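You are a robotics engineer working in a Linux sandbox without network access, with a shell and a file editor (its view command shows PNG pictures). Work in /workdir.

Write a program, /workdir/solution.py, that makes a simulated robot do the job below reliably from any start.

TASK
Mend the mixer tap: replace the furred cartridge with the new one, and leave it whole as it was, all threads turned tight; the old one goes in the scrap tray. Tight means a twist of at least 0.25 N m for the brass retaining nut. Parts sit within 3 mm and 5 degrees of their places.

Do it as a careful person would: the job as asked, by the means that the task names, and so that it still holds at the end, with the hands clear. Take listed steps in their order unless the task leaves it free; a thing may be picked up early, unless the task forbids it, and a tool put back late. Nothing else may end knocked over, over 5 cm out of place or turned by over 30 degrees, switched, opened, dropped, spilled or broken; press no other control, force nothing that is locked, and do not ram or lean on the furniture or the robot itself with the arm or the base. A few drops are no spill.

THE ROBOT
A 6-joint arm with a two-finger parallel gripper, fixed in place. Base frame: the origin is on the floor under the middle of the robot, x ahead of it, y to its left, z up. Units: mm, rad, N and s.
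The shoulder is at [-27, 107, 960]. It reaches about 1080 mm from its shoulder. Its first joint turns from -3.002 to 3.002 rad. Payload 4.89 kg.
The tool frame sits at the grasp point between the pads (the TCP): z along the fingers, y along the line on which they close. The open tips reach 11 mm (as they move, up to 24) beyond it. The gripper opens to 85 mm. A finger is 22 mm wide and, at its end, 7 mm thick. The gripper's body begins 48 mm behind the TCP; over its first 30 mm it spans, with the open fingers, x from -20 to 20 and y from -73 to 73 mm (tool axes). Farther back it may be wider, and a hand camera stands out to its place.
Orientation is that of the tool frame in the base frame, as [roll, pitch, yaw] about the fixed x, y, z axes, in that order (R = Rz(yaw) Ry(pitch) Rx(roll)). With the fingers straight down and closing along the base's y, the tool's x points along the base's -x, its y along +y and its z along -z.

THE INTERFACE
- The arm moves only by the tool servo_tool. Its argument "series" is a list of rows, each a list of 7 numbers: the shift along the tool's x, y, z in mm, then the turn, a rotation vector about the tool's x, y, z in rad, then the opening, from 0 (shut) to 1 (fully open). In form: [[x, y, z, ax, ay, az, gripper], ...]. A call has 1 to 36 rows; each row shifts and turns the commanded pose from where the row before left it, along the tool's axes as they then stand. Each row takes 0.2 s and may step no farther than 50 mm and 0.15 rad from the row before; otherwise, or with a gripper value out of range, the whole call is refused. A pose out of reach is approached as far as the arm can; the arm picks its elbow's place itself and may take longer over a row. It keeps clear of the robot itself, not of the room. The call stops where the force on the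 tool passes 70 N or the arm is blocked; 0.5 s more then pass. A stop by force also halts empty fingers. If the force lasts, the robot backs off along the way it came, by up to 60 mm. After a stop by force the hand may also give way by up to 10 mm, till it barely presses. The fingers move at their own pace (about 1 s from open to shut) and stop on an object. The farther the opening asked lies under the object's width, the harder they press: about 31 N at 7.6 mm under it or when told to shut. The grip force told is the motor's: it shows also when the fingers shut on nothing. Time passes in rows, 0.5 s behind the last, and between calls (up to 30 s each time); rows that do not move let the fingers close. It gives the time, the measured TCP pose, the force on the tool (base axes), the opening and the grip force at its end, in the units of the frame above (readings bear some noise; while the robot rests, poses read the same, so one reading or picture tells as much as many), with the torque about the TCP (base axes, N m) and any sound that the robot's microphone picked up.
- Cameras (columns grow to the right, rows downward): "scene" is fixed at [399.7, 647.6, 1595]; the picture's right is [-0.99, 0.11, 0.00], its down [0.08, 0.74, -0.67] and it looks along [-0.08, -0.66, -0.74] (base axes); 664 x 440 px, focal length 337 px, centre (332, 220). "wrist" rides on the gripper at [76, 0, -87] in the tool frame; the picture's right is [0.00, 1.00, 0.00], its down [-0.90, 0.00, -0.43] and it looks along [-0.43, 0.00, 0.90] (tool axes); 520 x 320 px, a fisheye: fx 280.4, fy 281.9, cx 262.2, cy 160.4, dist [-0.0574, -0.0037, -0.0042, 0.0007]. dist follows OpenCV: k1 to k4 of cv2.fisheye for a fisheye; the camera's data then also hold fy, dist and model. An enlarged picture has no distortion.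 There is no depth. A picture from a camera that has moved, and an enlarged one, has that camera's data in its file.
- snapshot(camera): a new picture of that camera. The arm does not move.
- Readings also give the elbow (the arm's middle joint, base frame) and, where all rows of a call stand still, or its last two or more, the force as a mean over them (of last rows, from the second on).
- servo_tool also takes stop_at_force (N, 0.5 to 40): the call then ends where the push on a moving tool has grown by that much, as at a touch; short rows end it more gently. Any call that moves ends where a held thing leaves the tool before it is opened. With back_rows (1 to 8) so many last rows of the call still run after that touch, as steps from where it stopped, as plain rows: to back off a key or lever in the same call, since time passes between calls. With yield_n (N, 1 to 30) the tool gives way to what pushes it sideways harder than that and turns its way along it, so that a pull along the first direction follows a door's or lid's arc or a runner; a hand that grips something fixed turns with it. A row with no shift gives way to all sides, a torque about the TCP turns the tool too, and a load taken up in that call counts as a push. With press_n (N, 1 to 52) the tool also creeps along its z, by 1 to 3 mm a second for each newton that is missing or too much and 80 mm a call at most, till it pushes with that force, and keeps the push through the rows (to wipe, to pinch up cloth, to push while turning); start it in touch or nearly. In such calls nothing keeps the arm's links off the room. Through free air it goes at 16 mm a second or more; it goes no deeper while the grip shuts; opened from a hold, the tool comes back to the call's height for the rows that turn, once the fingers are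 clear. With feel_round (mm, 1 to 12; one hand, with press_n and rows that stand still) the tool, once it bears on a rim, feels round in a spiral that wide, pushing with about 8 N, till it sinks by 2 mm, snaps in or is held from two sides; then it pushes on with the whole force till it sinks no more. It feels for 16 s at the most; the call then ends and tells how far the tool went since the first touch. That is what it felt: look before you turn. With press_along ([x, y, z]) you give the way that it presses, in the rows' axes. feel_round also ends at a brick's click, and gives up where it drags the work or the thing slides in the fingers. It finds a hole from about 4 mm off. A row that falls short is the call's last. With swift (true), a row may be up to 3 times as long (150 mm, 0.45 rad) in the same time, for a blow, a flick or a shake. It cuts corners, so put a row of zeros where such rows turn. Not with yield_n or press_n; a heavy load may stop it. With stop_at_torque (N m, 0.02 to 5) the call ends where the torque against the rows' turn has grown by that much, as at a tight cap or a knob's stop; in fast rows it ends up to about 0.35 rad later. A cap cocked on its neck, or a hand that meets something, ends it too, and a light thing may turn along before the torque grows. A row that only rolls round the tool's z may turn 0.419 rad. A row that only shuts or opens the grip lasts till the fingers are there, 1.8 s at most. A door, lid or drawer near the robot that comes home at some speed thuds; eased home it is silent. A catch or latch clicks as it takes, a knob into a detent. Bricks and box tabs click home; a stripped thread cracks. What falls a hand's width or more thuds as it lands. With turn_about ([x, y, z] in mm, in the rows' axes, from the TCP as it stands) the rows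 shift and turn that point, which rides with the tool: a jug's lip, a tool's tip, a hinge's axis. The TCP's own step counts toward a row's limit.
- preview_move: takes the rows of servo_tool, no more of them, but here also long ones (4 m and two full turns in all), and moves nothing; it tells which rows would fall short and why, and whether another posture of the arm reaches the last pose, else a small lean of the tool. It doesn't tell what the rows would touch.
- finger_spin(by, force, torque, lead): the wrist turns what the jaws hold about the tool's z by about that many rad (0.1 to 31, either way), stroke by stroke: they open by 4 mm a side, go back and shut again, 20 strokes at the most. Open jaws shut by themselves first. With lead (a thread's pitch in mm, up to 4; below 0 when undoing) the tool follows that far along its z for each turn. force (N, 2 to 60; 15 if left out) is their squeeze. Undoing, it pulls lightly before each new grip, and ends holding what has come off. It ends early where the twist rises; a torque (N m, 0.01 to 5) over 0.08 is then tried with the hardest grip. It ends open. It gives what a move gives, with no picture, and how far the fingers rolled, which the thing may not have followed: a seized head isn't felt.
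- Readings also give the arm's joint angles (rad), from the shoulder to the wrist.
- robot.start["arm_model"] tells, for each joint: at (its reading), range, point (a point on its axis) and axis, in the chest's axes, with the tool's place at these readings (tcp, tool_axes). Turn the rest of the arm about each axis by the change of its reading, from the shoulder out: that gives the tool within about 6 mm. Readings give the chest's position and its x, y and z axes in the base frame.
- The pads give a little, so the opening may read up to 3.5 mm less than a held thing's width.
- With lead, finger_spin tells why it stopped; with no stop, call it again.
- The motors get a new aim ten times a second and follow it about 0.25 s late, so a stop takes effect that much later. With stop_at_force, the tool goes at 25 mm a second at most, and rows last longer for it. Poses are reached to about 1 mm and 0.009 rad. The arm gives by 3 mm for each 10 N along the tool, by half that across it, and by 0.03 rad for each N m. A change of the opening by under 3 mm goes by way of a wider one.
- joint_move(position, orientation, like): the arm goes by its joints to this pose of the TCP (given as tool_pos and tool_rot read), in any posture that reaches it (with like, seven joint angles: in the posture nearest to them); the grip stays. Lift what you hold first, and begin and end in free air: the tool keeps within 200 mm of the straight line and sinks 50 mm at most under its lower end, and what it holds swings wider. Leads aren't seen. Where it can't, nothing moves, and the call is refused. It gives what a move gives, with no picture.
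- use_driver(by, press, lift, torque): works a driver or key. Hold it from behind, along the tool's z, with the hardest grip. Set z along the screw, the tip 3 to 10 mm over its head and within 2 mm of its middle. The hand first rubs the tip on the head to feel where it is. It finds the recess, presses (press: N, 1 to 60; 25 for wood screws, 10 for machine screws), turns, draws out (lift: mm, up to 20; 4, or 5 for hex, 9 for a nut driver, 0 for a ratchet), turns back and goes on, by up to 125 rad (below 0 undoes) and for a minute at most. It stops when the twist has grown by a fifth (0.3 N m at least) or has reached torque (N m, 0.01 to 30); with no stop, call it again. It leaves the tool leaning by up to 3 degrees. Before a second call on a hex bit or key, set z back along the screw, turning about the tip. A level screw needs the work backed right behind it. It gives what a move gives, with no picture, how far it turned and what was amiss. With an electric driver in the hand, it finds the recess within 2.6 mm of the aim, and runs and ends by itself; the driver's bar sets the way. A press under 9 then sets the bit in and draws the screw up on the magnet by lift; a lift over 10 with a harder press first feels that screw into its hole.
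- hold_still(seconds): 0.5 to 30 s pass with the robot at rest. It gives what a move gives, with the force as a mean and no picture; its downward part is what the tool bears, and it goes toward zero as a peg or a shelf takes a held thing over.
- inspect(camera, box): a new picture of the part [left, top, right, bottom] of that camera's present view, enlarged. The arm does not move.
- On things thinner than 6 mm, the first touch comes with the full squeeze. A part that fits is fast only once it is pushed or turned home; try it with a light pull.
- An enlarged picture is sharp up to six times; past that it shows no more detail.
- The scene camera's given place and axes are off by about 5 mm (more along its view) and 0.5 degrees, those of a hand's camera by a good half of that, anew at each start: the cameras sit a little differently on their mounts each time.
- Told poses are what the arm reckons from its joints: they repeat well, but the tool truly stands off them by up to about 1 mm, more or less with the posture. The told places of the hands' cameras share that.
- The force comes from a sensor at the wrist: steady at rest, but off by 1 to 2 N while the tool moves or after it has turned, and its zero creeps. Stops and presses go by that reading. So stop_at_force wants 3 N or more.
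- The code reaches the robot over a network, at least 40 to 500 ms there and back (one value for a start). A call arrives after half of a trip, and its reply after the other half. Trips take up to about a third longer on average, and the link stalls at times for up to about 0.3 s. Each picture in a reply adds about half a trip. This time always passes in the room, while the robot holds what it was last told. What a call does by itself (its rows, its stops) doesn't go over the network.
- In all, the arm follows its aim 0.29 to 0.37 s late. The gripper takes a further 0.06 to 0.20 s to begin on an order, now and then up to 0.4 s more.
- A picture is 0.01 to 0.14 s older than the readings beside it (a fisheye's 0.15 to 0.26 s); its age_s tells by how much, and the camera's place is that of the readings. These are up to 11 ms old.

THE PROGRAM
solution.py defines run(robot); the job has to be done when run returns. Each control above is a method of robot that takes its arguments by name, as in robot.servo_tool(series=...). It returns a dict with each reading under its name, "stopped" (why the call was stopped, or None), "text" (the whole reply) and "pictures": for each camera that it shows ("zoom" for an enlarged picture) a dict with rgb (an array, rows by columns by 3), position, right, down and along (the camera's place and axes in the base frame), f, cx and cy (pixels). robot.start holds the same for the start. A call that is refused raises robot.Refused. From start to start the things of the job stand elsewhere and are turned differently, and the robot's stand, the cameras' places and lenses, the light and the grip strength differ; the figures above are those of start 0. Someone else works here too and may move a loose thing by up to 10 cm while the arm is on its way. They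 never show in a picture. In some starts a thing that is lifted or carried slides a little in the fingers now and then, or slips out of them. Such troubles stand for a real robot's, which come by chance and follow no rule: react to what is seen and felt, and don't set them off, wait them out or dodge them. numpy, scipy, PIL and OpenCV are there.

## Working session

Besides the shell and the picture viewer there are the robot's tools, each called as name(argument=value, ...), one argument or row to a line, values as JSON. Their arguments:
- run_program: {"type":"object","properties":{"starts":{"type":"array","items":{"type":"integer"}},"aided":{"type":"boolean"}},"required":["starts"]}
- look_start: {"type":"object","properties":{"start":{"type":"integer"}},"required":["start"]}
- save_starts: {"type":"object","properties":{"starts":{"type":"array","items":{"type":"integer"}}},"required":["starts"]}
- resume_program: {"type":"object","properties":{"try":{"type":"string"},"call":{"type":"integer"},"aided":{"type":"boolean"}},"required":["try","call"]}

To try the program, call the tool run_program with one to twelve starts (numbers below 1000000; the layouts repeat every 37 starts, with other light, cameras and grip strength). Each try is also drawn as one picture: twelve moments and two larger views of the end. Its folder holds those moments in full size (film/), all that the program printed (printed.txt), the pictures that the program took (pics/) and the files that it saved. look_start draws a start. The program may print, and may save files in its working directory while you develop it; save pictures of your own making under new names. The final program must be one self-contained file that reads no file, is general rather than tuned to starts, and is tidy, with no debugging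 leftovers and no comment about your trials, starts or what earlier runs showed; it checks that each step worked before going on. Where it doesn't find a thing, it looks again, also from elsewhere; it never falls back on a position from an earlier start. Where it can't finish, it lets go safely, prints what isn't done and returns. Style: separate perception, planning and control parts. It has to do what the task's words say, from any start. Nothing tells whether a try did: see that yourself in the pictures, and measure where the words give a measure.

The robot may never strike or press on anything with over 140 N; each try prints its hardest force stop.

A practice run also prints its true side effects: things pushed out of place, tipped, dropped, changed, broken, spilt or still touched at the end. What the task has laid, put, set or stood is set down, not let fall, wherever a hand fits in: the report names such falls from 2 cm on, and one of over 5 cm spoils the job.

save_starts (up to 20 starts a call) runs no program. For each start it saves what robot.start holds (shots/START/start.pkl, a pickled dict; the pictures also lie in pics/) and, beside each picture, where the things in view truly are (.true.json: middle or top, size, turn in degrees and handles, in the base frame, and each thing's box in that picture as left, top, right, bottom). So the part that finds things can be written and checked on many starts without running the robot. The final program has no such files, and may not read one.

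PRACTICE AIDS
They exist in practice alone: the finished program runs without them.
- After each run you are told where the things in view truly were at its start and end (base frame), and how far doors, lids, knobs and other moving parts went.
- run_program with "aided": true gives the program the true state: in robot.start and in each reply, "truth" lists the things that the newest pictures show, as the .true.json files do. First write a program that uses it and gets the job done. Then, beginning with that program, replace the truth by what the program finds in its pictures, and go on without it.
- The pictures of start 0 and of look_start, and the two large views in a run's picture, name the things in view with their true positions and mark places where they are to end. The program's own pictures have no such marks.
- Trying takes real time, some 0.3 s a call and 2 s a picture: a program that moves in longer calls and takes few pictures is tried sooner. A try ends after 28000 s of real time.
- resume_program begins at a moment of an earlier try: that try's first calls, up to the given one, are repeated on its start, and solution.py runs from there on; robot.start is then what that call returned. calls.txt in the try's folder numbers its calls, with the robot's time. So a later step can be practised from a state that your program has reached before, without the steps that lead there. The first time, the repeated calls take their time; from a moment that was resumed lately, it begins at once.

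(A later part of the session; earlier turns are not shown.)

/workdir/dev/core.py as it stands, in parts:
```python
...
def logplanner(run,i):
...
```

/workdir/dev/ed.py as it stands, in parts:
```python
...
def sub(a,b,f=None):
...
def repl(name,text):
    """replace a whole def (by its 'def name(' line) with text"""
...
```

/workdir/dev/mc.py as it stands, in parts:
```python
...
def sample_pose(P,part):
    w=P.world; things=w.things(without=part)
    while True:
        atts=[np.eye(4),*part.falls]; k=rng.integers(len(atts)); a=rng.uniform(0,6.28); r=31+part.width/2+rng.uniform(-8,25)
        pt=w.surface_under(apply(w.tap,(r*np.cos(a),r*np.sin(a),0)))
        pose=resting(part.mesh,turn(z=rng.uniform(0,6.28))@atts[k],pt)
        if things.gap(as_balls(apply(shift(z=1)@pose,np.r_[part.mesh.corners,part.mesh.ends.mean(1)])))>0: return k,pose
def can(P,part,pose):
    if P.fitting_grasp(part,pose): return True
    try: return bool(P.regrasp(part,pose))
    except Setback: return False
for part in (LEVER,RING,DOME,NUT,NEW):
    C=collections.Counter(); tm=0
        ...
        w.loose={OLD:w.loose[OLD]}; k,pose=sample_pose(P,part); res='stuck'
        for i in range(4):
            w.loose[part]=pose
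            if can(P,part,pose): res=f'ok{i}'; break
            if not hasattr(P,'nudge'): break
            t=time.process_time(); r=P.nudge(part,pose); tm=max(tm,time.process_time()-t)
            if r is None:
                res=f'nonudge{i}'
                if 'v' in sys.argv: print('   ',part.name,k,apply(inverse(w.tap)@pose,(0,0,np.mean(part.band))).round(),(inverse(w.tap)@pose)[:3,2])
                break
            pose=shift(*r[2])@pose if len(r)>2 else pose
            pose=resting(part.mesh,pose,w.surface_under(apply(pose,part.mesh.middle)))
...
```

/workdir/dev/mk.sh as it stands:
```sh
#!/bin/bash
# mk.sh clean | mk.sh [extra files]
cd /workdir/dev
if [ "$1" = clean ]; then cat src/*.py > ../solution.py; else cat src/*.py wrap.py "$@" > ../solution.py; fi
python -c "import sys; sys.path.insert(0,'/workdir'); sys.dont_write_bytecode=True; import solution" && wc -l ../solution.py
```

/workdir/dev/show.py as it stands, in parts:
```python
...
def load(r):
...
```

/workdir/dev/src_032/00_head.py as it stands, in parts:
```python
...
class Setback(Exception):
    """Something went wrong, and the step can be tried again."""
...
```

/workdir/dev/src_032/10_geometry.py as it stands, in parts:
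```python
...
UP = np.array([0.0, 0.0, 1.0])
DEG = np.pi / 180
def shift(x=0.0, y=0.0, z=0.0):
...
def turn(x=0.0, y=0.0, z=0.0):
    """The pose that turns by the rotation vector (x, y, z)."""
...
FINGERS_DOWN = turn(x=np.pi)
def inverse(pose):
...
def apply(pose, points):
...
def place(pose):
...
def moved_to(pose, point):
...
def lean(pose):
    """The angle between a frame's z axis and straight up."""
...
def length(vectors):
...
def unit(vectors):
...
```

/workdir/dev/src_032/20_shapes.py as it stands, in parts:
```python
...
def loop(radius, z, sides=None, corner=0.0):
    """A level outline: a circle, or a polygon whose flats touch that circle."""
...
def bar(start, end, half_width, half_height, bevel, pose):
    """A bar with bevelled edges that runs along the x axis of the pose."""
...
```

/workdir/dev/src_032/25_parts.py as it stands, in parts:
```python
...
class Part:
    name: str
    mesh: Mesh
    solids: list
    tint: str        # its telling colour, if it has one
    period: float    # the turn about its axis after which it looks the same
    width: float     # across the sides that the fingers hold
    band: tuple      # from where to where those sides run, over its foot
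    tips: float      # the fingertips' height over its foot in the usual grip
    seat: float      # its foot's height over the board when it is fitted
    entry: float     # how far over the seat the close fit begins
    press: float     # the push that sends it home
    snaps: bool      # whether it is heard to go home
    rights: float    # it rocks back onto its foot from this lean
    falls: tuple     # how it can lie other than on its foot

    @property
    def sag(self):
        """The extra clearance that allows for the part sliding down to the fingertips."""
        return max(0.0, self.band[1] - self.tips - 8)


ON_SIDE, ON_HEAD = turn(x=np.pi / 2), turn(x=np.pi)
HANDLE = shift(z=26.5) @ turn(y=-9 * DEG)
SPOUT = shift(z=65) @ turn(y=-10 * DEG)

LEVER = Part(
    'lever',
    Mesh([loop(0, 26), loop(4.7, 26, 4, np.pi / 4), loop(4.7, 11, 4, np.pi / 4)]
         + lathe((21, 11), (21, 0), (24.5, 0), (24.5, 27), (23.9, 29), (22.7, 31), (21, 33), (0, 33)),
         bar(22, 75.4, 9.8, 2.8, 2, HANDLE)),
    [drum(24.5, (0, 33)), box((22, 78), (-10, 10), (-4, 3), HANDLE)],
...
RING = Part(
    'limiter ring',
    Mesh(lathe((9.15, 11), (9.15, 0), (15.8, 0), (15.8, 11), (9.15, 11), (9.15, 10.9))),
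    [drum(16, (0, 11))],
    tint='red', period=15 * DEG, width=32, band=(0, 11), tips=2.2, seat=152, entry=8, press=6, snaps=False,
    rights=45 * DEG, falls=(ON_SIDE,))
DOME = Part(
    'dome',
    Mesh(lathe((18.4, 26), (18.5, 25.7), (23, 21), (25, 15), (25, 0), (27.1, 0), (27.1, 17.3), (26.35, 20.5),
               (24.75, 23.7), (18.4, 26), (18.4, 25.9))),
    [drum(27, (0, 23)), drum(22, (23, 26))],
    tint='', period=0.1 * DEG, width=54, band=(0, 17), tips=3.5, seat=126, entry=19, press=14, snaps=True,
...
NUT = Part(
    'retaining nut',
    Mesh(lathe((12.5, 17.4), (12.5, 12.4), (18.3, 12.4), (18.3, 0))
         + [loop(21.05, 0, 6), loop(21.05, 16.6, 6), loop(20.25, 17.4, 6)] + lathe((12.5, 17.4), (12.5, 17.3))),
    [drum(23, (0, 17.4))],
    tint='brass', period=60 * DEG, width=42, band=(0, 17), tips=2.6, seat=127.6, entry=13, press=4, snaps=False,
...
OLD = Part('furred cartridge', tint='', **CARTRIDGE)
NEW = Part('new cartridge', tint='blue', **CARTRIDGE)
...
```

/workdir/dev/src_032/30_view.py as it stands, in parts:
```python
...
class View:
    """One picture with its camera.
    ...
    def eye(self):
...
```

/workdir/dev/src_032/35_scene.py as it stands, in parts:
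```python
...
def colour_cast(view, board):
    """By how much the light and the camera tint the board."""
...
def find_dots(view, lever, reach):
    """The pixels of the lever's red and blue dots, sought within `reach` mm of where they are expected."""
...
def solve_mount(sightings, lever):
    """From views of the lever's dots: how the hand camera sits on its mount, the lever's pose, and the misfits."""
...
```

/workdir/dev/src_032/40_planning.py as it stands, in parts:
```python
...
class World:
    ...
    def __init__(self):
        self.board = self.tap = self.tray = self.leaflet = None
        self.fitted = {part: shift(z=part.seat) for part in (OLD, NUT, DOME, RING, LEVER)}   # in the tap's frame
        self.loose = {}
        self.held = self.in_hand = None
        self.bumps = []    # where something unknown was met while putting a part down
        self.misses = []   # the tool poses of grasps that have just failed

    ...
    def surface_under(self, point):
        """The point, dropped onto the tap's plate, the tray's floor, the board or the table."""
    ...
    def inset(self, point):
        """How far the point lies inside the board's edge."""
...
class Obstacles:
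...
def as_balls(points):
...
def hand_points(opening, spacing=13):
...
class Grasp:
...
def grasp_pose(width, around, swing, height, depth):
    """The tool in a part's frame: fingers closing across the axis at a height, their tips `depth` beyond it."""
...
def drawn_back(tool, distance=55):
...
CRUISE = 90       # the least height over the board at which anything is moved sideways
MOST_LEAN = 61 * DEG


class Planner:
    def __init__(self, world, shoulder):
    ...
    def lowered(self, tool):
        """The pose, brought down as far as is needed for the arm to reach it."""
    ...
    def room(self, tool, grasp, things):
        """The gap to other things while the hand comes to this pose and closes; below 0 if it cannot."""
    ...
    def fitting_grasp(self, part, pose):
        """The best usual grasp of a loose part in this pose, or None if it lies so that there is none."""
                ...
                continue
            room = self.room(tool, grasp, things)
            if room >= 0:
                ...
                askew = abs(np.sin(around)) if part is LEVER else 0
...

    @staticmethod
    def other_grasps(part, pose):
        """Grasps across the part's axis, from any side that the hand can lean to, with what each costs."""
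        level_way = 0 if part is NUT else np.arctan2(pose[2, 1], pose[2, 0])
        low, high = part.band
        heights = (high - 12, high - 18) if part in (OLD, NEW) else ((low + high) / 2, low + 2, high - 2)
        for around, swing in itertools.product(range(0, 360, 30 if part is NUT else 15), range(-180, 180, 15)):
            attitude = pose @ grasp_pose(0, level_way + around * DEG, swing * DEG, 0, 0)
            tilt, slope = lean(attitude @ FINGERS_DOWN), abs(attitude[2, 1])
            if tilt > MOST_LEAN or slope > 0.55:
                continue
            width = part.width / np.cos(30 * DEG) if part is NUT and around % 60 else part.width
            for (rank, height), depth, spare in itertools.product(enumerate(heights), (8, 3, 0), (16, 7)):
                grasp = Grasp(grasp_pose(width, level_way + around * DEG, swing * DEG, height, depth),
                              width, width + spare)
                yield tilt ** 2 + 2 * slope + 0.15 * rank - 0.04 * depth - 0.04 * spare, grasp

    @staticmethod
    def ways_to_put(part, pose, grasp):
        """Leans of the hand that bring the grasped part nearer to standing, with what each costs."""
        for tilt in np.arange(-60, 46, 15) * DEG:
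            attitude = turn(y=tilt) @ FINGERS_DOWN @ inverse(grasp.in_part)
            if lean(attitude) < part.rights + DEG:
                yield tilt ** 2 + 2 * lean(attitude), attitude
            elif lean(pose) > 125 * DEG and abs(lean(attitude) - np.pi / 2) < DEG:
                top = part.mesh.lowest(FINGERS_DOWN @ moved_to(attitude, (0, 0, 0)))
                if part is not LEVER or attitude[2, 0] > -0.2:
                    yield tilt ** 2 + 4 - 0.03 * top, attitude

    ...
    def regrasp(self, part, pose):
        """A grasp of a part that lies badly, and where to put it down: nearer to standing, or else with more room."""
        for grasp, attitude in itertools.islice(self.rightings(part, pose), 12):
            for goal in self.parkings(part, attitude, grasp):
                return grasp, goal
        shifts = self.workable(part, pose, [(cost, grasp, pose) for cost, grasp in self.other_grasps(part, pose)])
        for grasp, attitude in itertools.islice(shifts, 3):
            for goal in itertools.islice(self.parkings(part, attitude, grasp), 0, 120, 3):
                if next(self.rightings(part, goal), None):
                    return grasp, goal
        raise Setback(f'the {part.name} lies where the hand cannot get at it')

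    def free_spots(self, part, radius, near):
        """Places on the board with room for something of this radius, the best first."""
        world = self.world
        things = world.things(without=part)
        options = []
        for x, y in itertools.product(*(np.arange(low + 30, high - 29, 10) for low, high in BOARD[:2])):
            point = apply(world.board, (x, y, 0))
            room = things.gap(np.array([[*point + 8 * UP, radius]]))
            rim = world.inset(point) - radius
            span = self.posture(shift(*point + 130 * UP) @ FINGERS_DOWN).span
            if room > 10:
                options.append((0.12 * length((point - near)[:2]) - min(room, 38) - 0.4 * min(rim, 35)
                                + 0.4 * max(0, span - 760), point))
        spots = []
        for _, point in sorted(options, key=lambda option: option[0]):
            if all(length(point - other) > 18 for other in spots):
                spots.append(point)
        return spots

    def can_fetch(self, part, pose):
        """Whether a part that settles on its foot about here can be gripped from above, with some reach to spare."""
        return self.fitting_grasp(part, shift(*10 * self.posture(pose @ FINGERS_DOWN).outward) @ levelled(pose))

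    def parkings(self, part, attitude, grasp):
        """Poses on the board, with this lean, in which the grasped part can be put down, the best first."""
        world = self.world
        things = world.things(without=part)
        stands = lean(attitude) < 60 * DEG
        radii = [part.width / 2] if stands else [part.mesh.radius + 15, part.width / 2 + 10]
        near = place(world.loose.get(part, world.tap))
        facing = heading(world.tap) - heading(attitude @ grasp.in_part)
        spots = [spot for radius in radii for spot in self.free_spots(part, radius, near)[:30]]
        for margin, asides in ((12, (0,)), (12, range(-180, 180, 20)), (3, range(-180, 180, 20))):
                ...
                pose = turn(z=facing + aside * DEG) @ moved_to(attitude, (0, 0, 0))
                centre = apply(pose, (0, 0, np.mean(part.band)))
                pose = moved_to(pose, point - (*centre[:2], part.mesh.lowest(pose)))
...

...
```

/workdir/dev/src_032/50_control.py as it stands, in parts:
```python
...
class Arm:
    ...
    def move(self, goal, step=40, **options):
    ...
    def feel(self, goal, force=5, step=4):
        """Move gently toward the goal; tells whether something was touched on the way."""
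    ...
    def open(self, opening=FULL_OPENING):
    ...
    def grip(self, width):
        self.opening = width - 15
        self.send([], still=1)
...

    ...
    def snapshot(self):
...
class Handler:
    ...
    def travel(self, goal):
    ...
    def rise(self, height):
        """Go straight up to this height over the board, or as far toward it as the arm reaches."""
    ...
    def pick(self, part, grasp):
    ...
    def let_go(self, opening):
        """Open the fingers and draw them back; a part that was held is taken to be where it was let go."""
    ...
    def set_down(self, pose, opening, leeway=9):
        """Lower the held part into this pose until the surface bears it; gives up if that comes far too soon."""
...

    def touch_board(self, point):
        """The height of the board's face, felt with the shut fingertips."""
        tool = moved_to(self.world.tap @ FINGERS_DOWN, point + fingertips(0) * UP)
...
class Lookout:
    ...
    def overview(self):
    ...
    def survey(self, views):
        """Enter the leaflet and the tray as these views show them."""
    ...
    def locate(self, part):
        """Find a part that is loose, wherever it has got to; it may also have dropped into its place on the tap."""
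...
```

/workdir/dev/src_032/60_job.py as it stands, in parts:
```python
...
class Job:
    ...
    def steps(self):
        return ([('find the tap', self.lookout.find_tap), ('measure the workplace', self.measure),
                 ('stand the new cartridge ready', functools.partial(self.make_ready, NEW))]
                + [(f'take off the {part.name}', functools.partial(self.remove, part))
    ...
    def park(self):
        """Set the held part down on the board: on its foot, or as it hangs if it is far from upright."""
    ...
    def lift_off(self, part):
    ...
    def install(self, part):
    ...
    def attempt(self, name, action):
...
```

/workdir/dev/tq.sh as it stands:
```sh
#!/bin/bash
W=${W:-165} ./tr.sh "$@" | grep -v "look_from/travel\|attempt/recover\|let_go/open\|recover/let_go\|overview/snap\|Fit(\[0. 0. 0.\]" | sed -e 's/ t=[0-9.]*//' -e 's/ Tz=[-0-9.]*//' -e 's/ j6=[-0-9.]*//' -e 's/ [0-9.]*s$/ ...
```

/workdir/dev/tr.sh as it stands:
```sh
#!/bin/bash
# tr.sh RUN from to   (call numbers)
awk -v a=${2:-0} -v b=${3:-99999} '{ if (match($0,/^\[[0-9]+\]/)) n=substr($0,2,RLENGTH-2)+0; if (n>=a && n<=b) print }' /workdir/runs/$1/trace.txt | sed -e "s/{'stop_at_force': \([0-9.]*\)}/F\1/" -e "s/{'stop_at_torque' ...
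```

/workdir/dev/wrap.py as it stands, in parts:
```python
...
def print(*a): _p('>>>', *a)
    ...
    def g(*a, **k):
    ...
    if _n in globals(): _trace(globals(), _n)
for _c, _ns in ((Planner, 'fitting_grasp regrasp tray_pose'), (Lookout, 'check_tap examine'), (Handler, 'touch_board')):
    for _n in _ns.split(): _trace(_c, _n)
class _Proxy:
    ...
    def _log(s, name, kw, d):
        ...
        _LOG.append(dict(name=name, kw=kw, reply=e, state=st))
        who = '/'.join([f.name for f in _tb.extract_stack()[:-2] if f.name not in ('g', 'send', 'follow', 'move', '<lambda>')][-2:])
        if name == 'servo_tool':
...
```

```bash
cd /workdir/dev; python - <<'E'
from ed import *
sub('''MOST_LEAN = 61 * DEG
''','''MOST_LEAN = 61 * DEG
NUDGE = 45        # how far a part that is hemmed in is pushed
SHUT_FINGERS = Grasp(np.eye(4), 0, 0)
''')
sub('''        """A grasp of a part that lies badly, and where to put it down: nearer to standing, or else with more room."""
''','''        """A grasp of a part that lies badly and where to put it (nearer to standing, or with more room), or None."""
''')
sub('''                    return grasp, goal
        raise Setback(f'the {part.name} lies where the hand cannot get at it')
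''','''                    return grasp, goal
        return None

    def open_ways(self, part, pose):
        """The level directions in which a part is free to slide; those that lead into the open come first."""
        world = self.world
        things, ground = world.things(without=part), world.ground()
        outline = apply(shift(z=2) @ pose, part.mesh.ends.mean(1))

        def gap(offset):
            return min(things.gap(as_balls(outline + offset)), ground.gap(as_balls(outline + offset)))

        def openness(way):
            goal = apply(pose, part.centre) + NUDGE * way
            return things.gap(as_balls([goal + 60 * UP])) + 0.5 * min(world.inset(goal), 40)

        least = min(gap(0), 0) - 0.5
        ways = [way for way in loop(1, 0)[::2] if all(gap(way * far) > least for far in np.linspace(5, NUDGE, 5))]
        return sorted(ways, key=openness, reverse=True)

    def pushers(self, part, pose, way):
        """Tool poses with a flat side of the shut fingertips just behind the part, the upright ones first."""
        centre, itself, hand = apply(pose, part.centre), Obstacles([(part.solids, pose)]), hand_points(0, 3)
        height = max(self.world.surface_under(centre)[2] + 2.5, centre[2] - 8)
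        for tilt, quarter in itertools.product((0, -15, 15, -30, 30, -45, 45), range(4)):
            tool = turn(z=np.arctan2(way[1], way[0]) + quarter * np.pi / 2) @ turn(y=tilt * DEG) @ FINGERS_DOWN
            points = apply(tool, hand)
            lowest = points[:, 2].min()
            tips = points[points[:, 2] < lowest + 6].mean(0)
            tool = moved_to(tool, (*(centre - tips)[:2], height - lowest))
            while min(itself.gap(as_balls(apply(drawn_back(tool, back), hand))) for back in (0, 15, 30)) < 3:
                tool = shift(*-3 * way) @ tool
            yield tool

    def nudge(self, part, pose):
        """Where the shut fingers begin and end a push that brings a hemmed-in part into the open."""
        things = self.world.things(without=part)
        for way in self.open_ways(part, pose):
            for tool in self.pushers(part, pose, way):
                stroke = [shift(*way * far) @ tool for far in np.linspace(0, NUDGE, 4)]
                if all(self.room(stage, SHUT_FINGERS, things) >= 1 for stage in stroke):
                    return stroke[0], stroke[-1]
        raise Setback(f'the {part.name} lies where the hand cannot get at it')
''')
sub('''    @property
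    def sag(self):
''','''    @property
    def centre(self):
        """The point on its axis midway up the sides that the fingers hold."""
        return np.mean(self.band) * UP

    @property
    def sag(self):
''')
sub("centre = apply(pose, (0, 0, np.mean(part.band)))","centre = apply(pose, part.centre)")
sub('''    def touch_board(self, point):
''','''    def push(self, part, start, end):
        """Slide a loose part along with the shut fingers, stopping if it resists."""
        arm, world = self.arm, self.world
        arm.opening = 0.0
        self.travel(drawn_back(start))
        if arm.feel(start, step=3) or arm.feel(end, step=3):
            world.misses.append(start)
        else:
            world.loose[part] = shift(*place(end) - place(start)) @ world.loose[part]
        arm.move(shift(*4 * unit(place(start) - place(end))) @ arm.pose)
        self.let_go(0.0)

    def touch_board(self, point):
''')
repl('make_ready','''
    def improve_lie(self, part):
        """Put a part that lies badly nearer to standing, or push it into the open if it cannot be gripped."""
        pose = self.world.loose[part]
        regrasp = self.planner.regrasp(part, pose)
        if regrasp is None:
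            self.handler.push(part, *self.planner.nudge(part, pose))
            return
        grasp, goal = regrasp
        self.handler.pick(part, grasp)
        if not self.handler.set_down(goal, grasp.opening):
            self.park()

    def make_ready(self, part):
        """See to it that a part stands off the tap, where it can be gripped from above; gives that grasp."""
        world = self.world
        for _ in range(8):
            if part not in world.fitted:
                self.lookout.locate(part)
            if part in world.fitted:
                self.lift_off(part)
                self.park()
                continue
            grasp = self.planner.fitting_grasp(part, world.loose[part])
            if grasp:
                return grasp
            self.improve_lie(part)
        raise Setback(f'the {part.name} does not stay on its foot')
''')
sub("# the tool poses of grasps that have just failed","# the tool poses of grasps and pushes that have just failed")
E
awk 'length>120{print FILENAME":"FNR": "$0}' src/*.py
python - <<'E'
s=open('/workdir/dev/mc.py').read()
s=s.replace("r=P.nudge(part,pose);","r=nud(P,part,pose);").replace("pose=shift(*r[2])@pose if len(r)>2 else pose","pose=shift(*(place(r[1])-place(r[0]))*0.88)@pose")
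s=s.replace("for part in (LEVER,RING","def nud(P,part,pose):\n    try: return P.nudge(part,pose)\n    except Setback: return None\nfor part in (LEVER,RING").replace("rng.uniform(-8,25)","rng.uniform(-8,14)")
open('/workdir/dev/mc.py','w').write(s)
E
export OMP_NUM_THREADS=1; (timeout 560 python mc.py 1 18 v > mc1.txt 2>&1 &) ; timeout 560 python mc.py 2 18 v > mc2.txt 2>&1; sleep 10; cat mc1.txt mc2.txt
```

```text
    lever 1 [-53. -39.  38.] [1.   0.02 0.  ]
    lever 0 [-80. -29.  13.] [-0. -0.  1.]
    lever 1 [-92.  12.  15.] [-0.82 -0.57  0.  ]
lever {'nonudge0': 1, 'nonudge1': 2, 'ok0': 13, 'ok1': 1, 'ok2': 1} 9.8s
    limiter ring 0 [-31. -42.  20.] [0. 0. 1.]
    limiter ring 0 [57.  8. 20.] [-0. -0.  1.]
    limiter ring 1 [ 44. -11.  30.] [ 1.   -0.06 -0.  ]
    limiter ring 1 [39. 17. 30.] [-0.99 -0.17  0.  ]
    limiter ring 0 [-47. -18.  20.] [0. 0. 1.]
    limiter ring 1 [-54. -27.  30.] [-0.26 -0.97 -0.  ]
    limiter ring 1 [45. 16. 30.] [ 0.92 -0.4  -0.  ]
    limiter ring 1 [-31. -42.  30.] [-0.93  0.37  0.  ]
    limiter ring 1 [47.  1. 30.] [-0.36  0.93  0.  ]
    limiter ring 1 [-50.   2.  30.] [-0.13 -0.99 -0.  ]
limiter ring {'nonudge0': 9, 'nonudge1': 1, 'ok0': 8} 5.4s
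    lever 1 [-54. -12.  38.] [-0.92 -0.39  0.  ]
    lever 2 [-73.   1.  38.] [-0.27  0.96 -0.  ]
lever {'nonudge0': 2, 'ok0': 15, 'ok1': 1} 9.0s
    limiter ring 1 [46.  6. 30.] [0.98 0.18 0.  ]
    limiter ring 1 [-44.  -6.  30.] [-0.37 -0.93  0.  ]
limiter ring {'nonudge0': 2, 'ok0': 14, 'ok1': 2} 5.1s
dome {'ok0': 18} 0.0s
    retaining nut 2 [-31. -48.  23.] [ 0.  0. -1.]
    retaining nut 2 [58. -7. 23.] [-0. -0. -1.]
    retaining nut 2 [57. -5. 23.] [ 0.  0. -1.]
    retaining nut 1 [-53. -16.  35.] [0.04 1.   0.  ]
retaining nut {'nonudge0': 4, 'ok0': 13, 'ok1': 1} 5.9s
    new cartridge 1 [58.  9. 31.] [-0.68 -0.73  0.  ]
    new cartridge 2 [45. -4. 31.] [ 0.12 -0.99  0.  ]
new cartridge {'nonudge0': 2, 'ok0': 12, 'ok1': 4} 9.9s
```

```bash
cd /workdir/dev; python - <<'E'
from ed import *
sub("NUDGE = 45        # how far a part that is hemmed in is pushed\n","")
repl('open_ways','''
    def open_ways(self, part, pose, distance):
        """The level directions in which a part is free to slide this far; those that lead into the open come first."""
        world = self.world
        things, ground = world.things(without=part), world.ground()
        outline = apply(shift(z=2) @ pose, part.mesh.ends.mean(1))

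        def gap(offset):
            return min(things.gap(as_balls(outline + offset)), ground.gap(as_balls(outline + offset)))

        def openness(way):
            goal = apply(pose, part.centre) + distance * way
            return things.gap(as_balls([goal + 50 * UP])) + 0.2 * min(world.inset(goal), 40)

        least = min(gap(0), 0) - 0.5
        ways = [way for way in loop(1, 0)[::2]
                if openness(way) > openness(0) and all(gap(way * far) > least for far in np.linspace(4, distance, 5))]
        return sorted(ways, key=openness, reverse=True)
''')
repl('nudge','''
    def nudge(self, part, pose):
        """Where the shut fingers begin and end a push that brings a hemmed-in part toward the open."""
        things = self.world.things(without=part)
        for distance in (45, 30, 18):
            for way in self.open_ways(part, pose, distance):
                for tool in self.pushers(part, pose, way):
                    stroke = [shift(*way * far) @ tool for far in np.linspace(0, distance, 4)]
                    if all(self.room(stage, SHUT_FINGERS, things) >= 1 for stage in stroke):
                        return stroke[0], stroke[-1]
        raise Setback(f'the {part.name} lies where the hand cannot get at it')
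''')
sub("(0, -15, 15, -30, 30, -45, 45), range(4)","(0, -15, 15, -30, 30, -45, 45, -60, 60), range(4)")
sub("Obstacles([(part.solids, pose)]), hand_points(0, 3)","Obstacles([(part.solids, pose)]), hand_points(0, 4)")
s=open('mc.py').read()
s=s.replace("""        for i in range(4):
            w.loose[part]=pose
            if can(P,part,pose): res=f'ok{i}'; break
""","""        key=(part.name,n)
        for i in range(4):
            w.loose[part]=pose
            if i==0 and key not in cache: cache[key]=can(P,part,pose); pickle.dump(cache,open(cf,'wb'))
            if (can(P,part,pose) if i else cache[key]): res=f'ok{i}'; break
""").replace("def can(","cf=f'mc{sys.argv[1]}_{N}.pkl'; cache=pickle.load(open(cf,'rb')) if os.path.exists(cf) else {}\ndef can(").replace("print('   ',part.name,k,","print('   ',part.name,n%4,i,k,")
open('mc.py','w').write(s)
E
awk 'length>120{print FILENAME":"FNR": "$0}' src/*.py
export OMP_NUM_THREADS=1; (python mc.py 1 18 v > mc1.txt 2>&1 & python mc.py 2 18 v > mc2.txt 2>&1; wait); cat mc1.txt mc2.txt
```

```text
Still running in the background as job /tmp/bash_jobs.1000/17a12a31af83 (pid 8770).
```

```bash
cat /tmp/bash_jobs.1000/17a12a31af83/stdout
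```

```text
    lever 1 1 0 [-80. -29.  13.] [-0. -0.  1.]
lever {'nonudge1': 1, 'ok0': 13, 'ok1': 1, 'ok2': 2, 'ok3': 1} 29.0s
    limiter ring 0 0 0 [-31. -42.  20.] [0. 0. 1.]
    limiter ring 3 0 1 [39. 17. 30.] [-0.99 -0.17  0.  ]
    limiter ring 0 0 0 [-47. -18.  20.] [0. 0. 1.]
    limiter ring 2 0 1 [45. 16. 30.] [ 0.92 -0.4  -0.  ]
    limiter ring 0 0 1 [-31. -42.  30.] [-0.93  0.37  0.  ]
    limiter ring 1 1 1 [-43. -23.  30.] [-0.13 -0.99 -0.  ]
limiter ring {'nonudge0': 5, 'nonudge1': 1, 'ok0': 8, 'ok1': 3, 'ok2': 1} 12.5s
    dome 0 2 1 [-61. -28.  39.] [ 0.99 -0.11 -0.  ]
dome {'nonudge2': 1, 'ok0': 15, 'ok1': 2} 22.5s
    retaining nut 3 1 1 [ 41. -31.  35.] [ 0.53 -0.85  0.  ]
retaining nut {'nonudge1': 1, 'ok0': 17} 10.4s
    new cartridge 3 0 2 [ 31. -35.  31.] [-0.84 -0.54  0.  ]
new cartridge {'nonudge0': 1, 'ok0': 15, 'ok1': 2} 19.7s
 -24.  41.] [ 0.99 -0.11 -0.  ]
dome {'nonudge0': 1, 'nonudge1': 1, 'ok0': 15, 'ok1': 1} 10.6s
    retaining nut 1 [ 57. -31.  35.] [ 0.53 -0.85  0.  ]
retaining nut {'nonudge0': 1, 'ok0': 17} 6.2s
    lever 0 1 2 [-92. -18.  36.] [-0.27  0.96 -0.  ]
lever {'nonudge1': 1, 'ok0': 15, 'ok1': 1, 'ok3': 1} 24.8s
    limiter ring 1 1 1 [42. -9. 30.] [0.98 0.18 0.  ]
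limiter ring {'nonudge1': 1, 'ok0': 14, 'ok1': 3} 11.6s
dome {'ok0': 18} 0.0s
    retaining nut 1 2 2 [-56. -29.  22.] [ 0.  0. -1.]
retaining nut {'nonudge2': 1, 'ok0': 13, 'ok1': 4} 14.0s
    new cartridge 0 2 1 [ 43. -21.  31.] [-0.68 -0.73  0.  ]
new cartridge {'nonudge2': 1, 'ok0': 12, 'ok1': 4, 'ok2': 1} 20.2s
```

```bash
cd /workdir/dev; pkill -f mc.py; grep snapshot ../runs/032_start629035/calls.txt | tail -3; ls ../runs/032_start629035/pics/*.png | head -14 | xargs -n1 basename | tr '\n' ' '; sed -n 1,12p show.py
cat > rs.py <<'E'
from core import *
import json
def pic(f):
    j=json.load(open(f[:-3]+'json')); j['rgb']=cv2.imread(f)[...,::-1].copy(); return j
d='/workdir/runs/032_start629035/pics/'
Z=sorted(glob.glob(d+'*_zoom.png'))[1:7]; seat=shift(781,-321,749+153)@turn(z=135*DEG); lever=seat; S=[]
for f in Z:
    v=View(pic(f)); dots=find_dots(v,lever,15); S.append((v,dots))
mount,lever,mis=solve_mount(S,seat); mount=shift(*(902-lever[2,3])*S[-1][0].told[2,:3])@mount
W=[View(pic(f),mount) for f in sorted(glob.glob(d+'*_wrist.png'))[-3:]]
print(lever[:3,3],mis); open('res.py','w').write(f'''
_init=Job.__init__
def _init2(s,robot):
    robot.start.setdefault('arm_model',dict(point=[[-27,107,0]])); _init(s,robot)
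Job.__init__=_init2
def _main(job):
    w,a,L=job.world,job.arm,job.lookout
    a.mount=np.array({mount.tolist()}); w.board=w.tap=shift(782.7,-322,749)@turn(z=135*DEG)
    w.fitted={{p:shift(z=p.seat) for p in (NEW,NUT,DOME,RING)}}
    a.cast=colour_cast(a.snapshot(),w.board); L.first_overview=L.overview(); L.survey(L.first_overview)
    w.loose={{OLD:shift(639,-365,753),LEVER:shift(774,-236,779)@ON_SIDE@shift(*-LEVER.mesh.middle)}}
    job.attempt('lever',lambda:job.install(LEVER)); job.handler.rise(260)
''')
E
python rs.py; ./mk.sh res.py
```

```text
393 791.4 s snapshot
395 793.7 s snapshot
397 797.0 s snapshot
000_scene.png 000_wrist.png 003_wrist.png 004_zoom.png 007_wrist.png 009_wrist.png 012_wrist.png 015_zoom.png 017_zoom.png 019_zoom.png 022_zoom.png 024_zoom.png 027_zoom.png 039_zoom.png import sys,pickle,cv2,numpy as np,glob
from PIL import Image, ImageDraw
def load(r):
    L=pickle.load(open(r+'/log.pkl','rb'))
    for e in L: e['pic']['rgb']=cv2.imdecode(e['pic']['rgb'],1)
    return L
def mont(items,cols,out='pics/a.png',size=None,rot=True):
    ims=[]
    for t,a in items:
        im=Image.fromarray(a[::-1,::-1] if rot else a)
        if size: im=im.resize((int(im.width*size),int(im.height*size)),Image.LANCZOS)
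        ImageDraw.Draw(im).text((3,3),t,fill=(255,255,0) if im.mode=='RGB' else 255); ims.append(im)
[ 781.65 -321.29  901.99] [0.02 0.02 0.11 0.2  0.11 0.15]
2300 ../solution.py
```

resume_program(
  try="032_start629035",
  call=397,
)

```text
start 629035: the program ran to its end; ended at 1125 s after 72 calls; force stops 0; side effects: none; picture: runs/033_start629035/film.png
truly, at the start (base frame, mm): new cartridge middle [509.0, -352.0, 780.0], turned 18.0 degrees; chrome dome cover middle [781.0, -321.0, 888.0], turned -135.0 degrees; tap lever middle [763.0, -303.0, 923.0], turned -135.0 degrees; scrap tray top [641.0, -368.0, 753.0], turned 135.0 degrees
truly, at the end (base frame, mm): new cartridge middle [783.0, -322.0, 887.0], turned 44.0 degrees; heat limiter ring middle [782.0, -322.0, 906.0], turned -135.0 degrees; chrome dome cover middle [783.0, -322.0, 888.0], turned -135.0 degrees; tap lever middle [785.0, -242.0, 779.0], turned 90.0 degrees; furred cartridge middle [639.0, -365.0, 793.0], turned -134.0 degrees; scrap tray top [642.0, -368.0, 753.0], turned 135.0 degrees; mixer tap body middle [766.0, -305.0, 812.0], turned -135.0 degrees; tap repair work board middle [764.0, -304.0, 744.0], turned -135.0 degrees; scrap tray middle [642.0, -368.0, 764.0], turned 135.0 degrees
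Setback (lever): the lever lies where the hand cannot get at it.
Setback (lever): the lever lies where the hand cannot get at it.
Setback (lever): the lever lies where the hand cannot get at it.
Setback (lever): the lever lies where the hand cannot get at it.
Setback (lever): the lever lies where the hand cannot get at it.
Setback (lever): the lever lies where the hand cannot get at it.
Setback (lever): the lever lies where the hand cannot get at it.
Setback (lever): the lever lies where the hand cannot get at it.
CRASH Traceback (most recent call last):
  File "solution.py", line 2282, in run
    _J[0] = Job(_Proxy(robot)); _main(_J[0])
                                ~~~~~^^^^^^^
  File "solution.py", line 2300, in _main
    job.attempt('lever',lambda:job.install(LEVER)); job.handler.rise(260)
    ~~~~~~~~~~~^^^^^^^^^^^^^^^^^^^^^^^^^^^^^^^^^^^
  File "solution.py", line 2205, in attempt
    raise Trouble('it went wrong too often')
<run_path>.Trouble: it went wrong too often

calls 73 cpu 307
```

```bash
cd /workdir/dev; W=150 ./tq.sh 033_start629035 7 27; S=330 C=4 python sh.py $(grep -n "close_up inspect" ../runs/033_start629035/trace.txt | sed -e 's/.*\[\([0-9]*\)\].*/033_629035:\1:w/' | head -4)
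```

```text
[7] snapshot/_call snapshot
 * find_leaflet -> [ 839.3 -582.2 740. ] b[-224. 144. -9.] h12.0 l0.0
 * find_tray -> [ 643.1 -369.4 749. ] b[ 65.2 132.2 0. ] h-0.1 l0.0
[8] travel/_call n9 p=[773.0 -233.7 922.4] F=[0.3 0.3 0.5] w=85.3 
[9] close_up/_call inspect
[10] travel/_call n5 p=[723.2 -184.3 902.6] F=[-0.2 -0.6 -1.0] w=85.3 
[11] close_up/_call inspect
 * fit_anyhow lever -> Fit([ 754.4 -261.2 788.8] b[ 63. -23. 39.8] h-41.3 l90.5 q=0.67/0.59 seen=1199)
 * examine lever -> [ 754.4 -261.2 788.8] b[ 63. -23. 39.8] h-41.3 l90.5
 * fitting_grasp lever -> None
 * regrasp lever -> None
[12] travel/_call n20 p=[754.4 -198.0 864.3] F=[0.1 -4.9 1.2] w=0.0 
[13] travel/_call n2 p=[754.7 -198.0 843.9] F=[0.4 -4.0 0.8] w=0.0 
[14] feel/_call n19 F5 p=[735.4 -231.9 805.2] F=[-0.2 -0.7 0.3] w=0.0 
[15] feel/_call n6 F5 p=[751.1 -240.8 804.7] F=[-0.9 0.1 -0.8] w=0.0 
[16] push/_call n1 p=[747.9 -238.9 804.9] F=[-0.2 -0.3 -0.2] w=0.0 
[17] open/_call n1 p=[747.9 -238.8 804.7] F=[0.0 0.0 -0.1] w=0.0 
[18] let_go/_call n4 p=[767.2 -205.1 843.3] F=[-0.3 -0.4 -0.3] w=0.0 
[19] travel/_call n1 p=[767.4 -205.0 873.5] F=[-1.0 0.2 -0.1] w=85.3 
[20] travel/_call n20 p=[787.9 -244.8 923.8] F=[-0.1 5.6 -1.0] w=85.3 
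[21] close_up/_call inspect
[22] travel/_call n5 p=[733.4 -191.0 902.7] F=[0.3 4.6 -1.4] w=85.3 
[23] close_up/_call inspect
 * fit_anyhow lever -> Fit([ 764.1 -266.6 789.1] b[ 52.3 -26. 40.1] h-43.9 l90.7 q=0.64/0.55 seen=1214)
 * examine lever -> [ 764.1 -266.6 789.1] b[ 52.3 -26. 40.1] h-43.9 l90.7
 * fitting_grasp lever -> None
 * regrasp lever -> None
>>> Setback (lever): the lever lies where the hand cannot get at it.
[24] recover/_call n6 p=[733.4 -191.1 902.7] F=[-0.7 3.8 -1.4] w=85.3 
[25] open/_call n1 p=[733.4 -191.1 902.7] F=[-0.4 4.0 -1.8] w=85.3 
[26] let_go/_call n4 p=[714.3 -171.1 950.4] F=[0.2 4.3 -2.2] w=85.3 
[27] travel/_call n5 p=[782.0 -242.0 923.1] F=[0.2 5.1 -0.8] w=85.3 Traceback (most recent call last):
  File "/workdir/dev/sh.py", line 10, in <module>
    mont([(t,cv2.resize(a,None,fx=S/max(a.shape[:2]),fy=S/max(a.shape[:2]),interpolation=cv2.INTER_AREA)) for t,a in out],int(os.environ.get('C',3)),'/workdir/dev/o.png')
    ~~~~^^^^^^^^^^^^^^^^^^^^^^^^^^^^^^^^^^^^^^^^^^^^^^^^^^^^^^^^^^^^^^^^^^^^^^^^^^^^^^^^^^^^^^^^^^^^^^^^^^^^^^^^^^^^^^^^^^^^^^^^^^^^^^^^^^^^^^^^^^^^^^^^^^^^^^^^^^^^^^^^^^
  File "/workdir/dev/show.py", line 13, in mont
    w=max(i.width for i in ims);h=max(i.height for i in ims)
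ValueError: max() iterable argument is empty
```

View /workdir/dev/o.png

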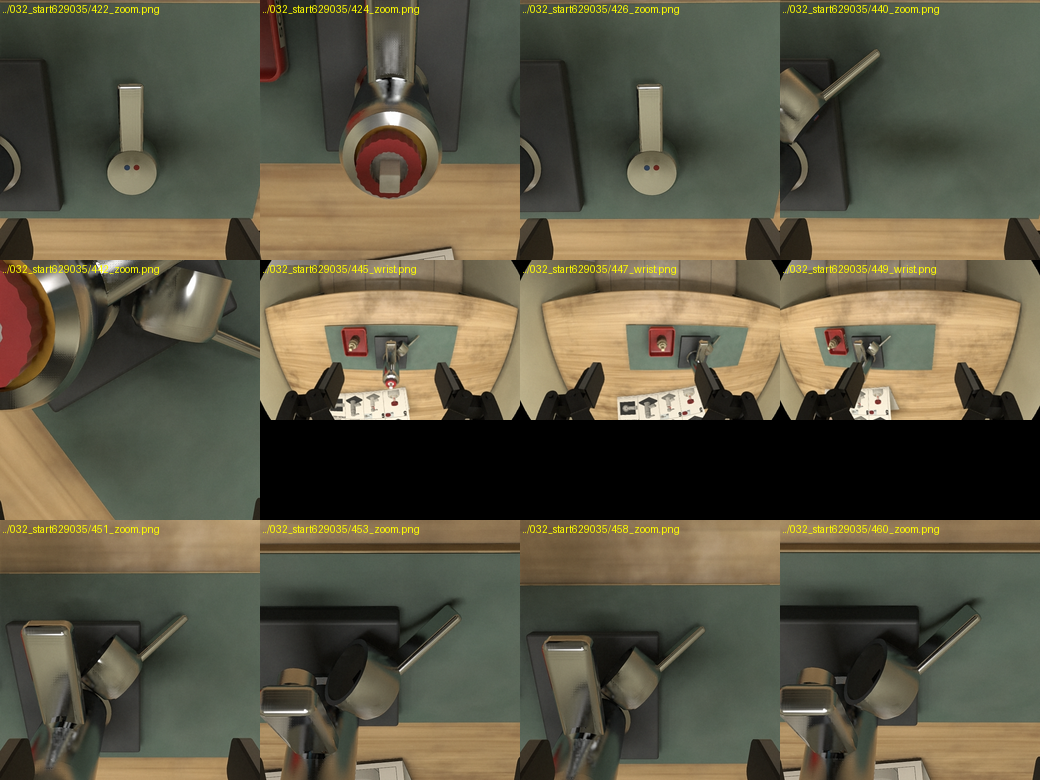

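```bash
cd /workdir/dev; python - <<'E'
from ed import *
repl('nudge','''
    @staticmethod
    def handle_grasps(pose):
        """Grasps of the lever by its handle, the upright ones first."""
        grasps = []
        for quarter, swing, depth in itertools.product(range(4), (90, 60, 30), (6, 0)):
            width = HANDLE_SECTION[quarter % 2]
            in_handle = grasp_pose(width, quarter * np.pi / 2, swing * DEG, 60, depth)
            grasps.append(Grasp(HANDLE @ turn(y=np.pi / 2) @ in_handle, width, width + 16))

        def tilt(grasp):
            return lean(pose @ grasp.in_part @ FINGERS_DOWN)

        return sorted((grasp for grasp in grasps if tilt(grasp) < MOST_LEAN), key=tilt)

    def nudge(self, part, pose):
        """How to slide a hemmed-in part toward the open: the grasp, and where the tool begins and ends."""
        things = self.world.things(without=part)
        pulls = [(grasp, pose @ grasp.in_part) for grasp in self.handle_grasps(pose)] if part is LEVER else []
        for distance in (50, 32, 18):
            for way in self.open_ways(part, pose, distance):
                pushes = ((SHUT_FINGERS, tool) for tool in self.pushers(part, pose, way))
                for grasp, tool in itertools.chain(pulls, pushes):
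                    stroke = [shift(*way * far) @ tool for far in np.linspace(0, distance, 4)]
                    if all(self.room(stage, grasp, things) >= 1 for stage in stroke):
                        return grasp, stroke[0], stroke[-1]
        raise Setback(f'the {part.name} lies where the hand cannot get at it')
''')
repl('push','''
    def slide(self, part, grasp, start, end):
        """Draw a loose part along in this grasp, or push it with the shut fingers; stop if it resists."""
        arm, world = self.arm, self.world
        stroke = place(end) - place(start)
        world.misses.append(start)
        arm.opening = grasp.opening
        self.travel(drawn_back(start))
        if not arm.feel(start, step=3):
            if grasp is not SHUT_FINGERS:
                arm.grip(grasp.width)
            if not arm.feel(end, step=3):
                world.loose[part] = shift(*stroke) @ world.loose[part]
            arm.move(shift(*-4 * unit(stroke)) @ arm.pose)
        self.let_go(grasp.opening)
''')
sub("self.handler.push(part,","self.handler.slide(part,")
sub("or push it into the open if it cannot be gripped","or slide it into the open if it is hemmed in")
sub("# the tool poses of grasps and pushes that have just failed","# tool poses that are not to be tried again until a part has been picked up")
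sub("self.opening = width - 15","self.opening = max(0.0, width - 15)")
sub("SPOUT = shift(z=65)","HANDLE_SECTION = 19.6, 5.6\nSPOUT = shift(z=65)")
sub("bar(22, 75.4, 9.8, 2.8, 2, HANDLE)","bar(22, 75.4, *np.divide(HANDLE_SECTION, 2), 2, HANDLE)")
s=open('wrap.py').read().replace("('g', 'send',","('g', '_call', 'send',").replace("'fitting_grasp regrasp tray_pose'","'fitting_grasp regrasp tray_pose nudge'"); open('wrap.py','w').write(s)
s=open('mc.py').read().replace("place(r[1])-place(r[0])","place(r[2])-place(r[1])"); open('mc.py','w').write(s)
E
awk 'length>120{print FILENAME":"FNR": "$0}' src/*.py; ./mk.sh res.py
OMP_NUM_THREADS=1 python - <<'E'
from core import *
for i in (12,24):
    P=logplanner('033_start629035',i); g,a,b=P.nudge(LEVER,P.world.loose[LEVER]); B=inverse(P.world.board); print(g.width,place(B@a),place(B@b),(B@a)[:3,2],(B@a)[:3,1])
E
```

```text
2320 ../solution.py
5.6 [ 85.19 -90.41  30.69] [  85.19 -140.41   30.69] [-0.31  0.28 -0.91] [ 0.76  0.65 -0.06]
5.6 [ 71.38 -94.42  31.32] [  71.38 -144.42   31.32] [-0.29  0.3  -0.91] [ 0.79  0.61 -0.05]
```

resume_program(
  try="032_start629035",
  call=397,
)

```text
start 629035: the program ran to its end; ended at 966 s after 65 calls; force stops 0; side effects: none; picture: runs/034_start629035/film.png
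truly, at the start (base frame, mm): new cartridge middle [509.0, -352.0, 780.0], turned 18.0 degrees; chrome dome cover middle [781.0, -321.0, 888.0], turned -135.0 degrees; tap lever middle [763.0, -303.0, 923.0], turned -135.0 degrees; scrap tray top [641.0, -368.0, 753.0], turned 135.0 degrees
truly, at the end (base frame, mm): chrome dome cover middle [783.0, -322.0, 888.0], turned -135.0 degrees; tap lever middle [765.0, -304.0, 923.0], turned -135.0 degrees; furred cartridge middle [639.0, -365.0, 793.0], turned -134.0 degrees; scrap tray top [642.0, -368.0, 753.0], turned 135.0 degrees; mixer tap body middle [766.0, -305.0, 812.0], turned -135.0 degrees; tap repair work board middle [764.0, -304.0, 744.0], turned -135.0 degrees; scrap tray middle [642.0, -368.0, 764.0], turned 135.0 degrees; mixer tap leaflet middle [919.0, -629.0, 873.0], turned -124.0 degrees
calls 66 cpu 34
```

```bash
cd /workdir/dev; W=130 ./tq.sh 034_start629035 11 60 | grep -v "travel n\|fit_anyhow\|settle\|\] look" | head -40; cat drops.py
```

```text
 * examine lever -> [ 754.3 -261.4 788.7] b[ 63. -22.7 39.7] h-41.4 l90.6
 * fitting_grasp lever -> None
 * regrasp lever -> None
 * nudge lever -> (Grasp([59.3 17.8 35.9] z[-0.0 -1.0 -0.0] y[0.16 0.0 -0.99] 22) [ 786.5 -198.2 779.5] b[ 84.9 -90.2 30.5] h128.7
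[14] slide/feel n19 F5 p=[786.9 -197.7 779.8] F=[0.9 0.5 0.1] w=21.6 
[15] slide/grip n1 p=[786.9 -197.6 779.8] F=[0.8 0.0 0.5] w=6.9 
[16] slide/feel n17 F5 p=[821.7 -162.7 779.6] F=[-1.4 -1.6 3.4] w=6.9 
[17] improve_lie/slide n1 p=[820.2 -163.9 779.6] F=[1.3 1.8 3.1] w=6.9 
[19] slide/let_go n4 p=[818.1 -142.7 827.7] F=[-0.7 0.2 -0.4] w=22.0 
 * examine lever -> [ 798.6 -235.6 774. ] b[ 49.8 -72.3 25. ] h-30.7 l89.8
 * fitting_grasp lever -> None
 * fitting_grasp lever -> Grasp([ 0. 0. 23.3] z[-0.0 -0.0 -1.0] y[-0.26 -0.97 0.0] 65)
 * regrasp lever -> (Grasp([-3.3 12. 16.3] z[0.26 -0.93 -0.26] y[-0.96 -0.26 0.0] 65) [ 843.7 -195. 755.3] b[ 46.7 -132.9 6.3] h-1
[27] close_on/feel n11 F5 p=[814.5 -231.2 787.7] F=[-0.5 -0.4 0.0] w=65.2 
[29] close_on/grip n1 p=[815.0 -231.4 786.6] F=[0.1 -0.9 0.4] w=49.1 
[30] improve_lie/pick n5 p=[814.6 -231.1 810.7] F=[-0.2 -0.5 -1.9] w=49.1 
[35] set_down/feel n10 F5 p=[845.5 -187.3 780.2] F=[-0.7 -0.2 -0.8] w=49.1 
[36] set_down/feel n12 F4 p=[845.6 -187.5 775.0] F=[0.5 0.6 -0.1] w=49.1 STOP7
[38] set_down/let_go n4 p=[858.3 -141.6 803.0] F=[0.7 0.4 -0.4] w=65.2 
 * examine lever -> [ 844.9 -198.9 749.4] b[ 43. -131. 0.4] h-177.1 l1.0
 * fitting_grasp lever -> Grasp([ 0. 0. 23.3] z[0.0 -0.0 -1.0] y[0.0 -1.0 0.0] 65)
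[46] close_on/feel n11 F5 p=[844.2 -198.6 774.0] F=[-0.5 0.2 0.6] w=65.2 
[50] close_on/grip n1 p=[844.9 -198.1 772.5] F=[-0.5 -0.1 -0.2] w=48.9 
[51] bring/pick n5 p=[844.9 -198.1 796.2] F=[-0.8 0.3 -0.9] w=48.9 
 * fit_held lever -> Fit([ 781.9 -322.7 958.3] b[ 0.1 1.1 209.3] h-0.0 l1.1 q=0.86/0.84 seen=372)
[55] insert/feel n10 F5 p=[782.8 -323.6 943.8] F=[0.0 0.0 0.0] w=48.9 
[59] insert/feel n26 F4.5 p=[782.8 -322.7 927.1] F=[0.2 -0.1 1.1] w=48.9 STOP24
[60] push_on/press n16 {'press_n': 17} p=[783.0 -322.5 926.0] F=[-2.4 1.3 16.1] w=48.9 snap 


# practice only: lets go of carried parts now and then
SALT = 4; RATE = 1 / 45
Job.ATTEMPTS = 8
_RNG = [None]
def _getattr(s, name):
    def call(**kw):
        job = _J[0]
        if _RNG[0] is None: _RNG[0] = np.random.default_rng([SALT, int(abs(s.start['tool_pos'][0]) * 10), int(abs(s.start['tool_pos'][1]) * 10)])
        if name == 'servo_tool' and job.world.held and job.arm.holding and list(kw) == ['series']:
            rows = [list(r) for r in kw['series']]
            hit = [i for i, r in enumerate(rows) if length(np.array(r[:3])) > 4 and _RNG[0].random() < RATE]
            if hit and s.__dict__.setdefault('_n', {}).get(job.world.held.name, 0) < 2:
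                s._n[job.world.held.name] = s._n.get(job.world.held.name, 0) + 1
                k = hit[0]; rows = (rows + [[0] * 6 + rows[-1][6:]] * 3)[:k + 4]
                rows = rows[:k + 1] + [r[:6] + [min(1, (job.arm.holding + 10) / 85)] for r in rows[k + 1:]]
                d = s._r.servo_tool(series=rows); d['stopped'] = 'DROP: the held thing left the tool'
                s._log(name, dict(series=rows), d)
                print('DROP', len(_LOG) - 1, job.world.held.name, apply(inverse(job.world.board), d['tool_pos']).round()); return d
        d = getattr(s._r, name)(**kw); s._log(name, kw, d); return d
    return call
_Proxy.__getattr__ = _getattr
```

```bash
cd /workdir/dev; cat > drops2.py <<'E'


# practice only: lets each part go beside the tap once, and has it slid once whether or not that is needed
_bring=Job.bring; _done=set(); _RNG=[None]; SALT=1
def _bring2(job,part):
    w=job.world
    if _RNG[0] is None: _RNG[0]=np.random.default_rng([SALT,int(abs(w.board[0,3]*100))])
    if part not in _done:
        _done.add(part); r=_RNG[0]; job.handler.pick(part,job.make_ready(part))
        side=-np.sign(apply(inverse(w.tap),place(w.tray))[1]); a=side*r.uniform(35,110)*DEG; d=29+part.width/2
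        job.handler.travel(job.planner.lowered(w.tap@shift(d*np.cos(a),d*np.sin(a),205)@FINGERS_DOWN))
        job.handler.let_go(part.width+12); job.lookout.locate(part); a=apply(inverse(w.tap)@w.loose[part],part.centre)
        if part in w.loose:
            g,s,e=job.planner.nudge(part,w.loose[part]); job.handler.slide(part,g,s,e); job.lookout.locate(part)
            print('SLID',part.name,a.round(),'by',round(length(place(e)-place(s))),'to',apply(inverse(w.tap)@w.loose[part],part.centre).round())
    _bring(job,part)
Job.bring=_bring2
E
./mk.sh drops2.py
```

```text
2325 ../solution.py
```

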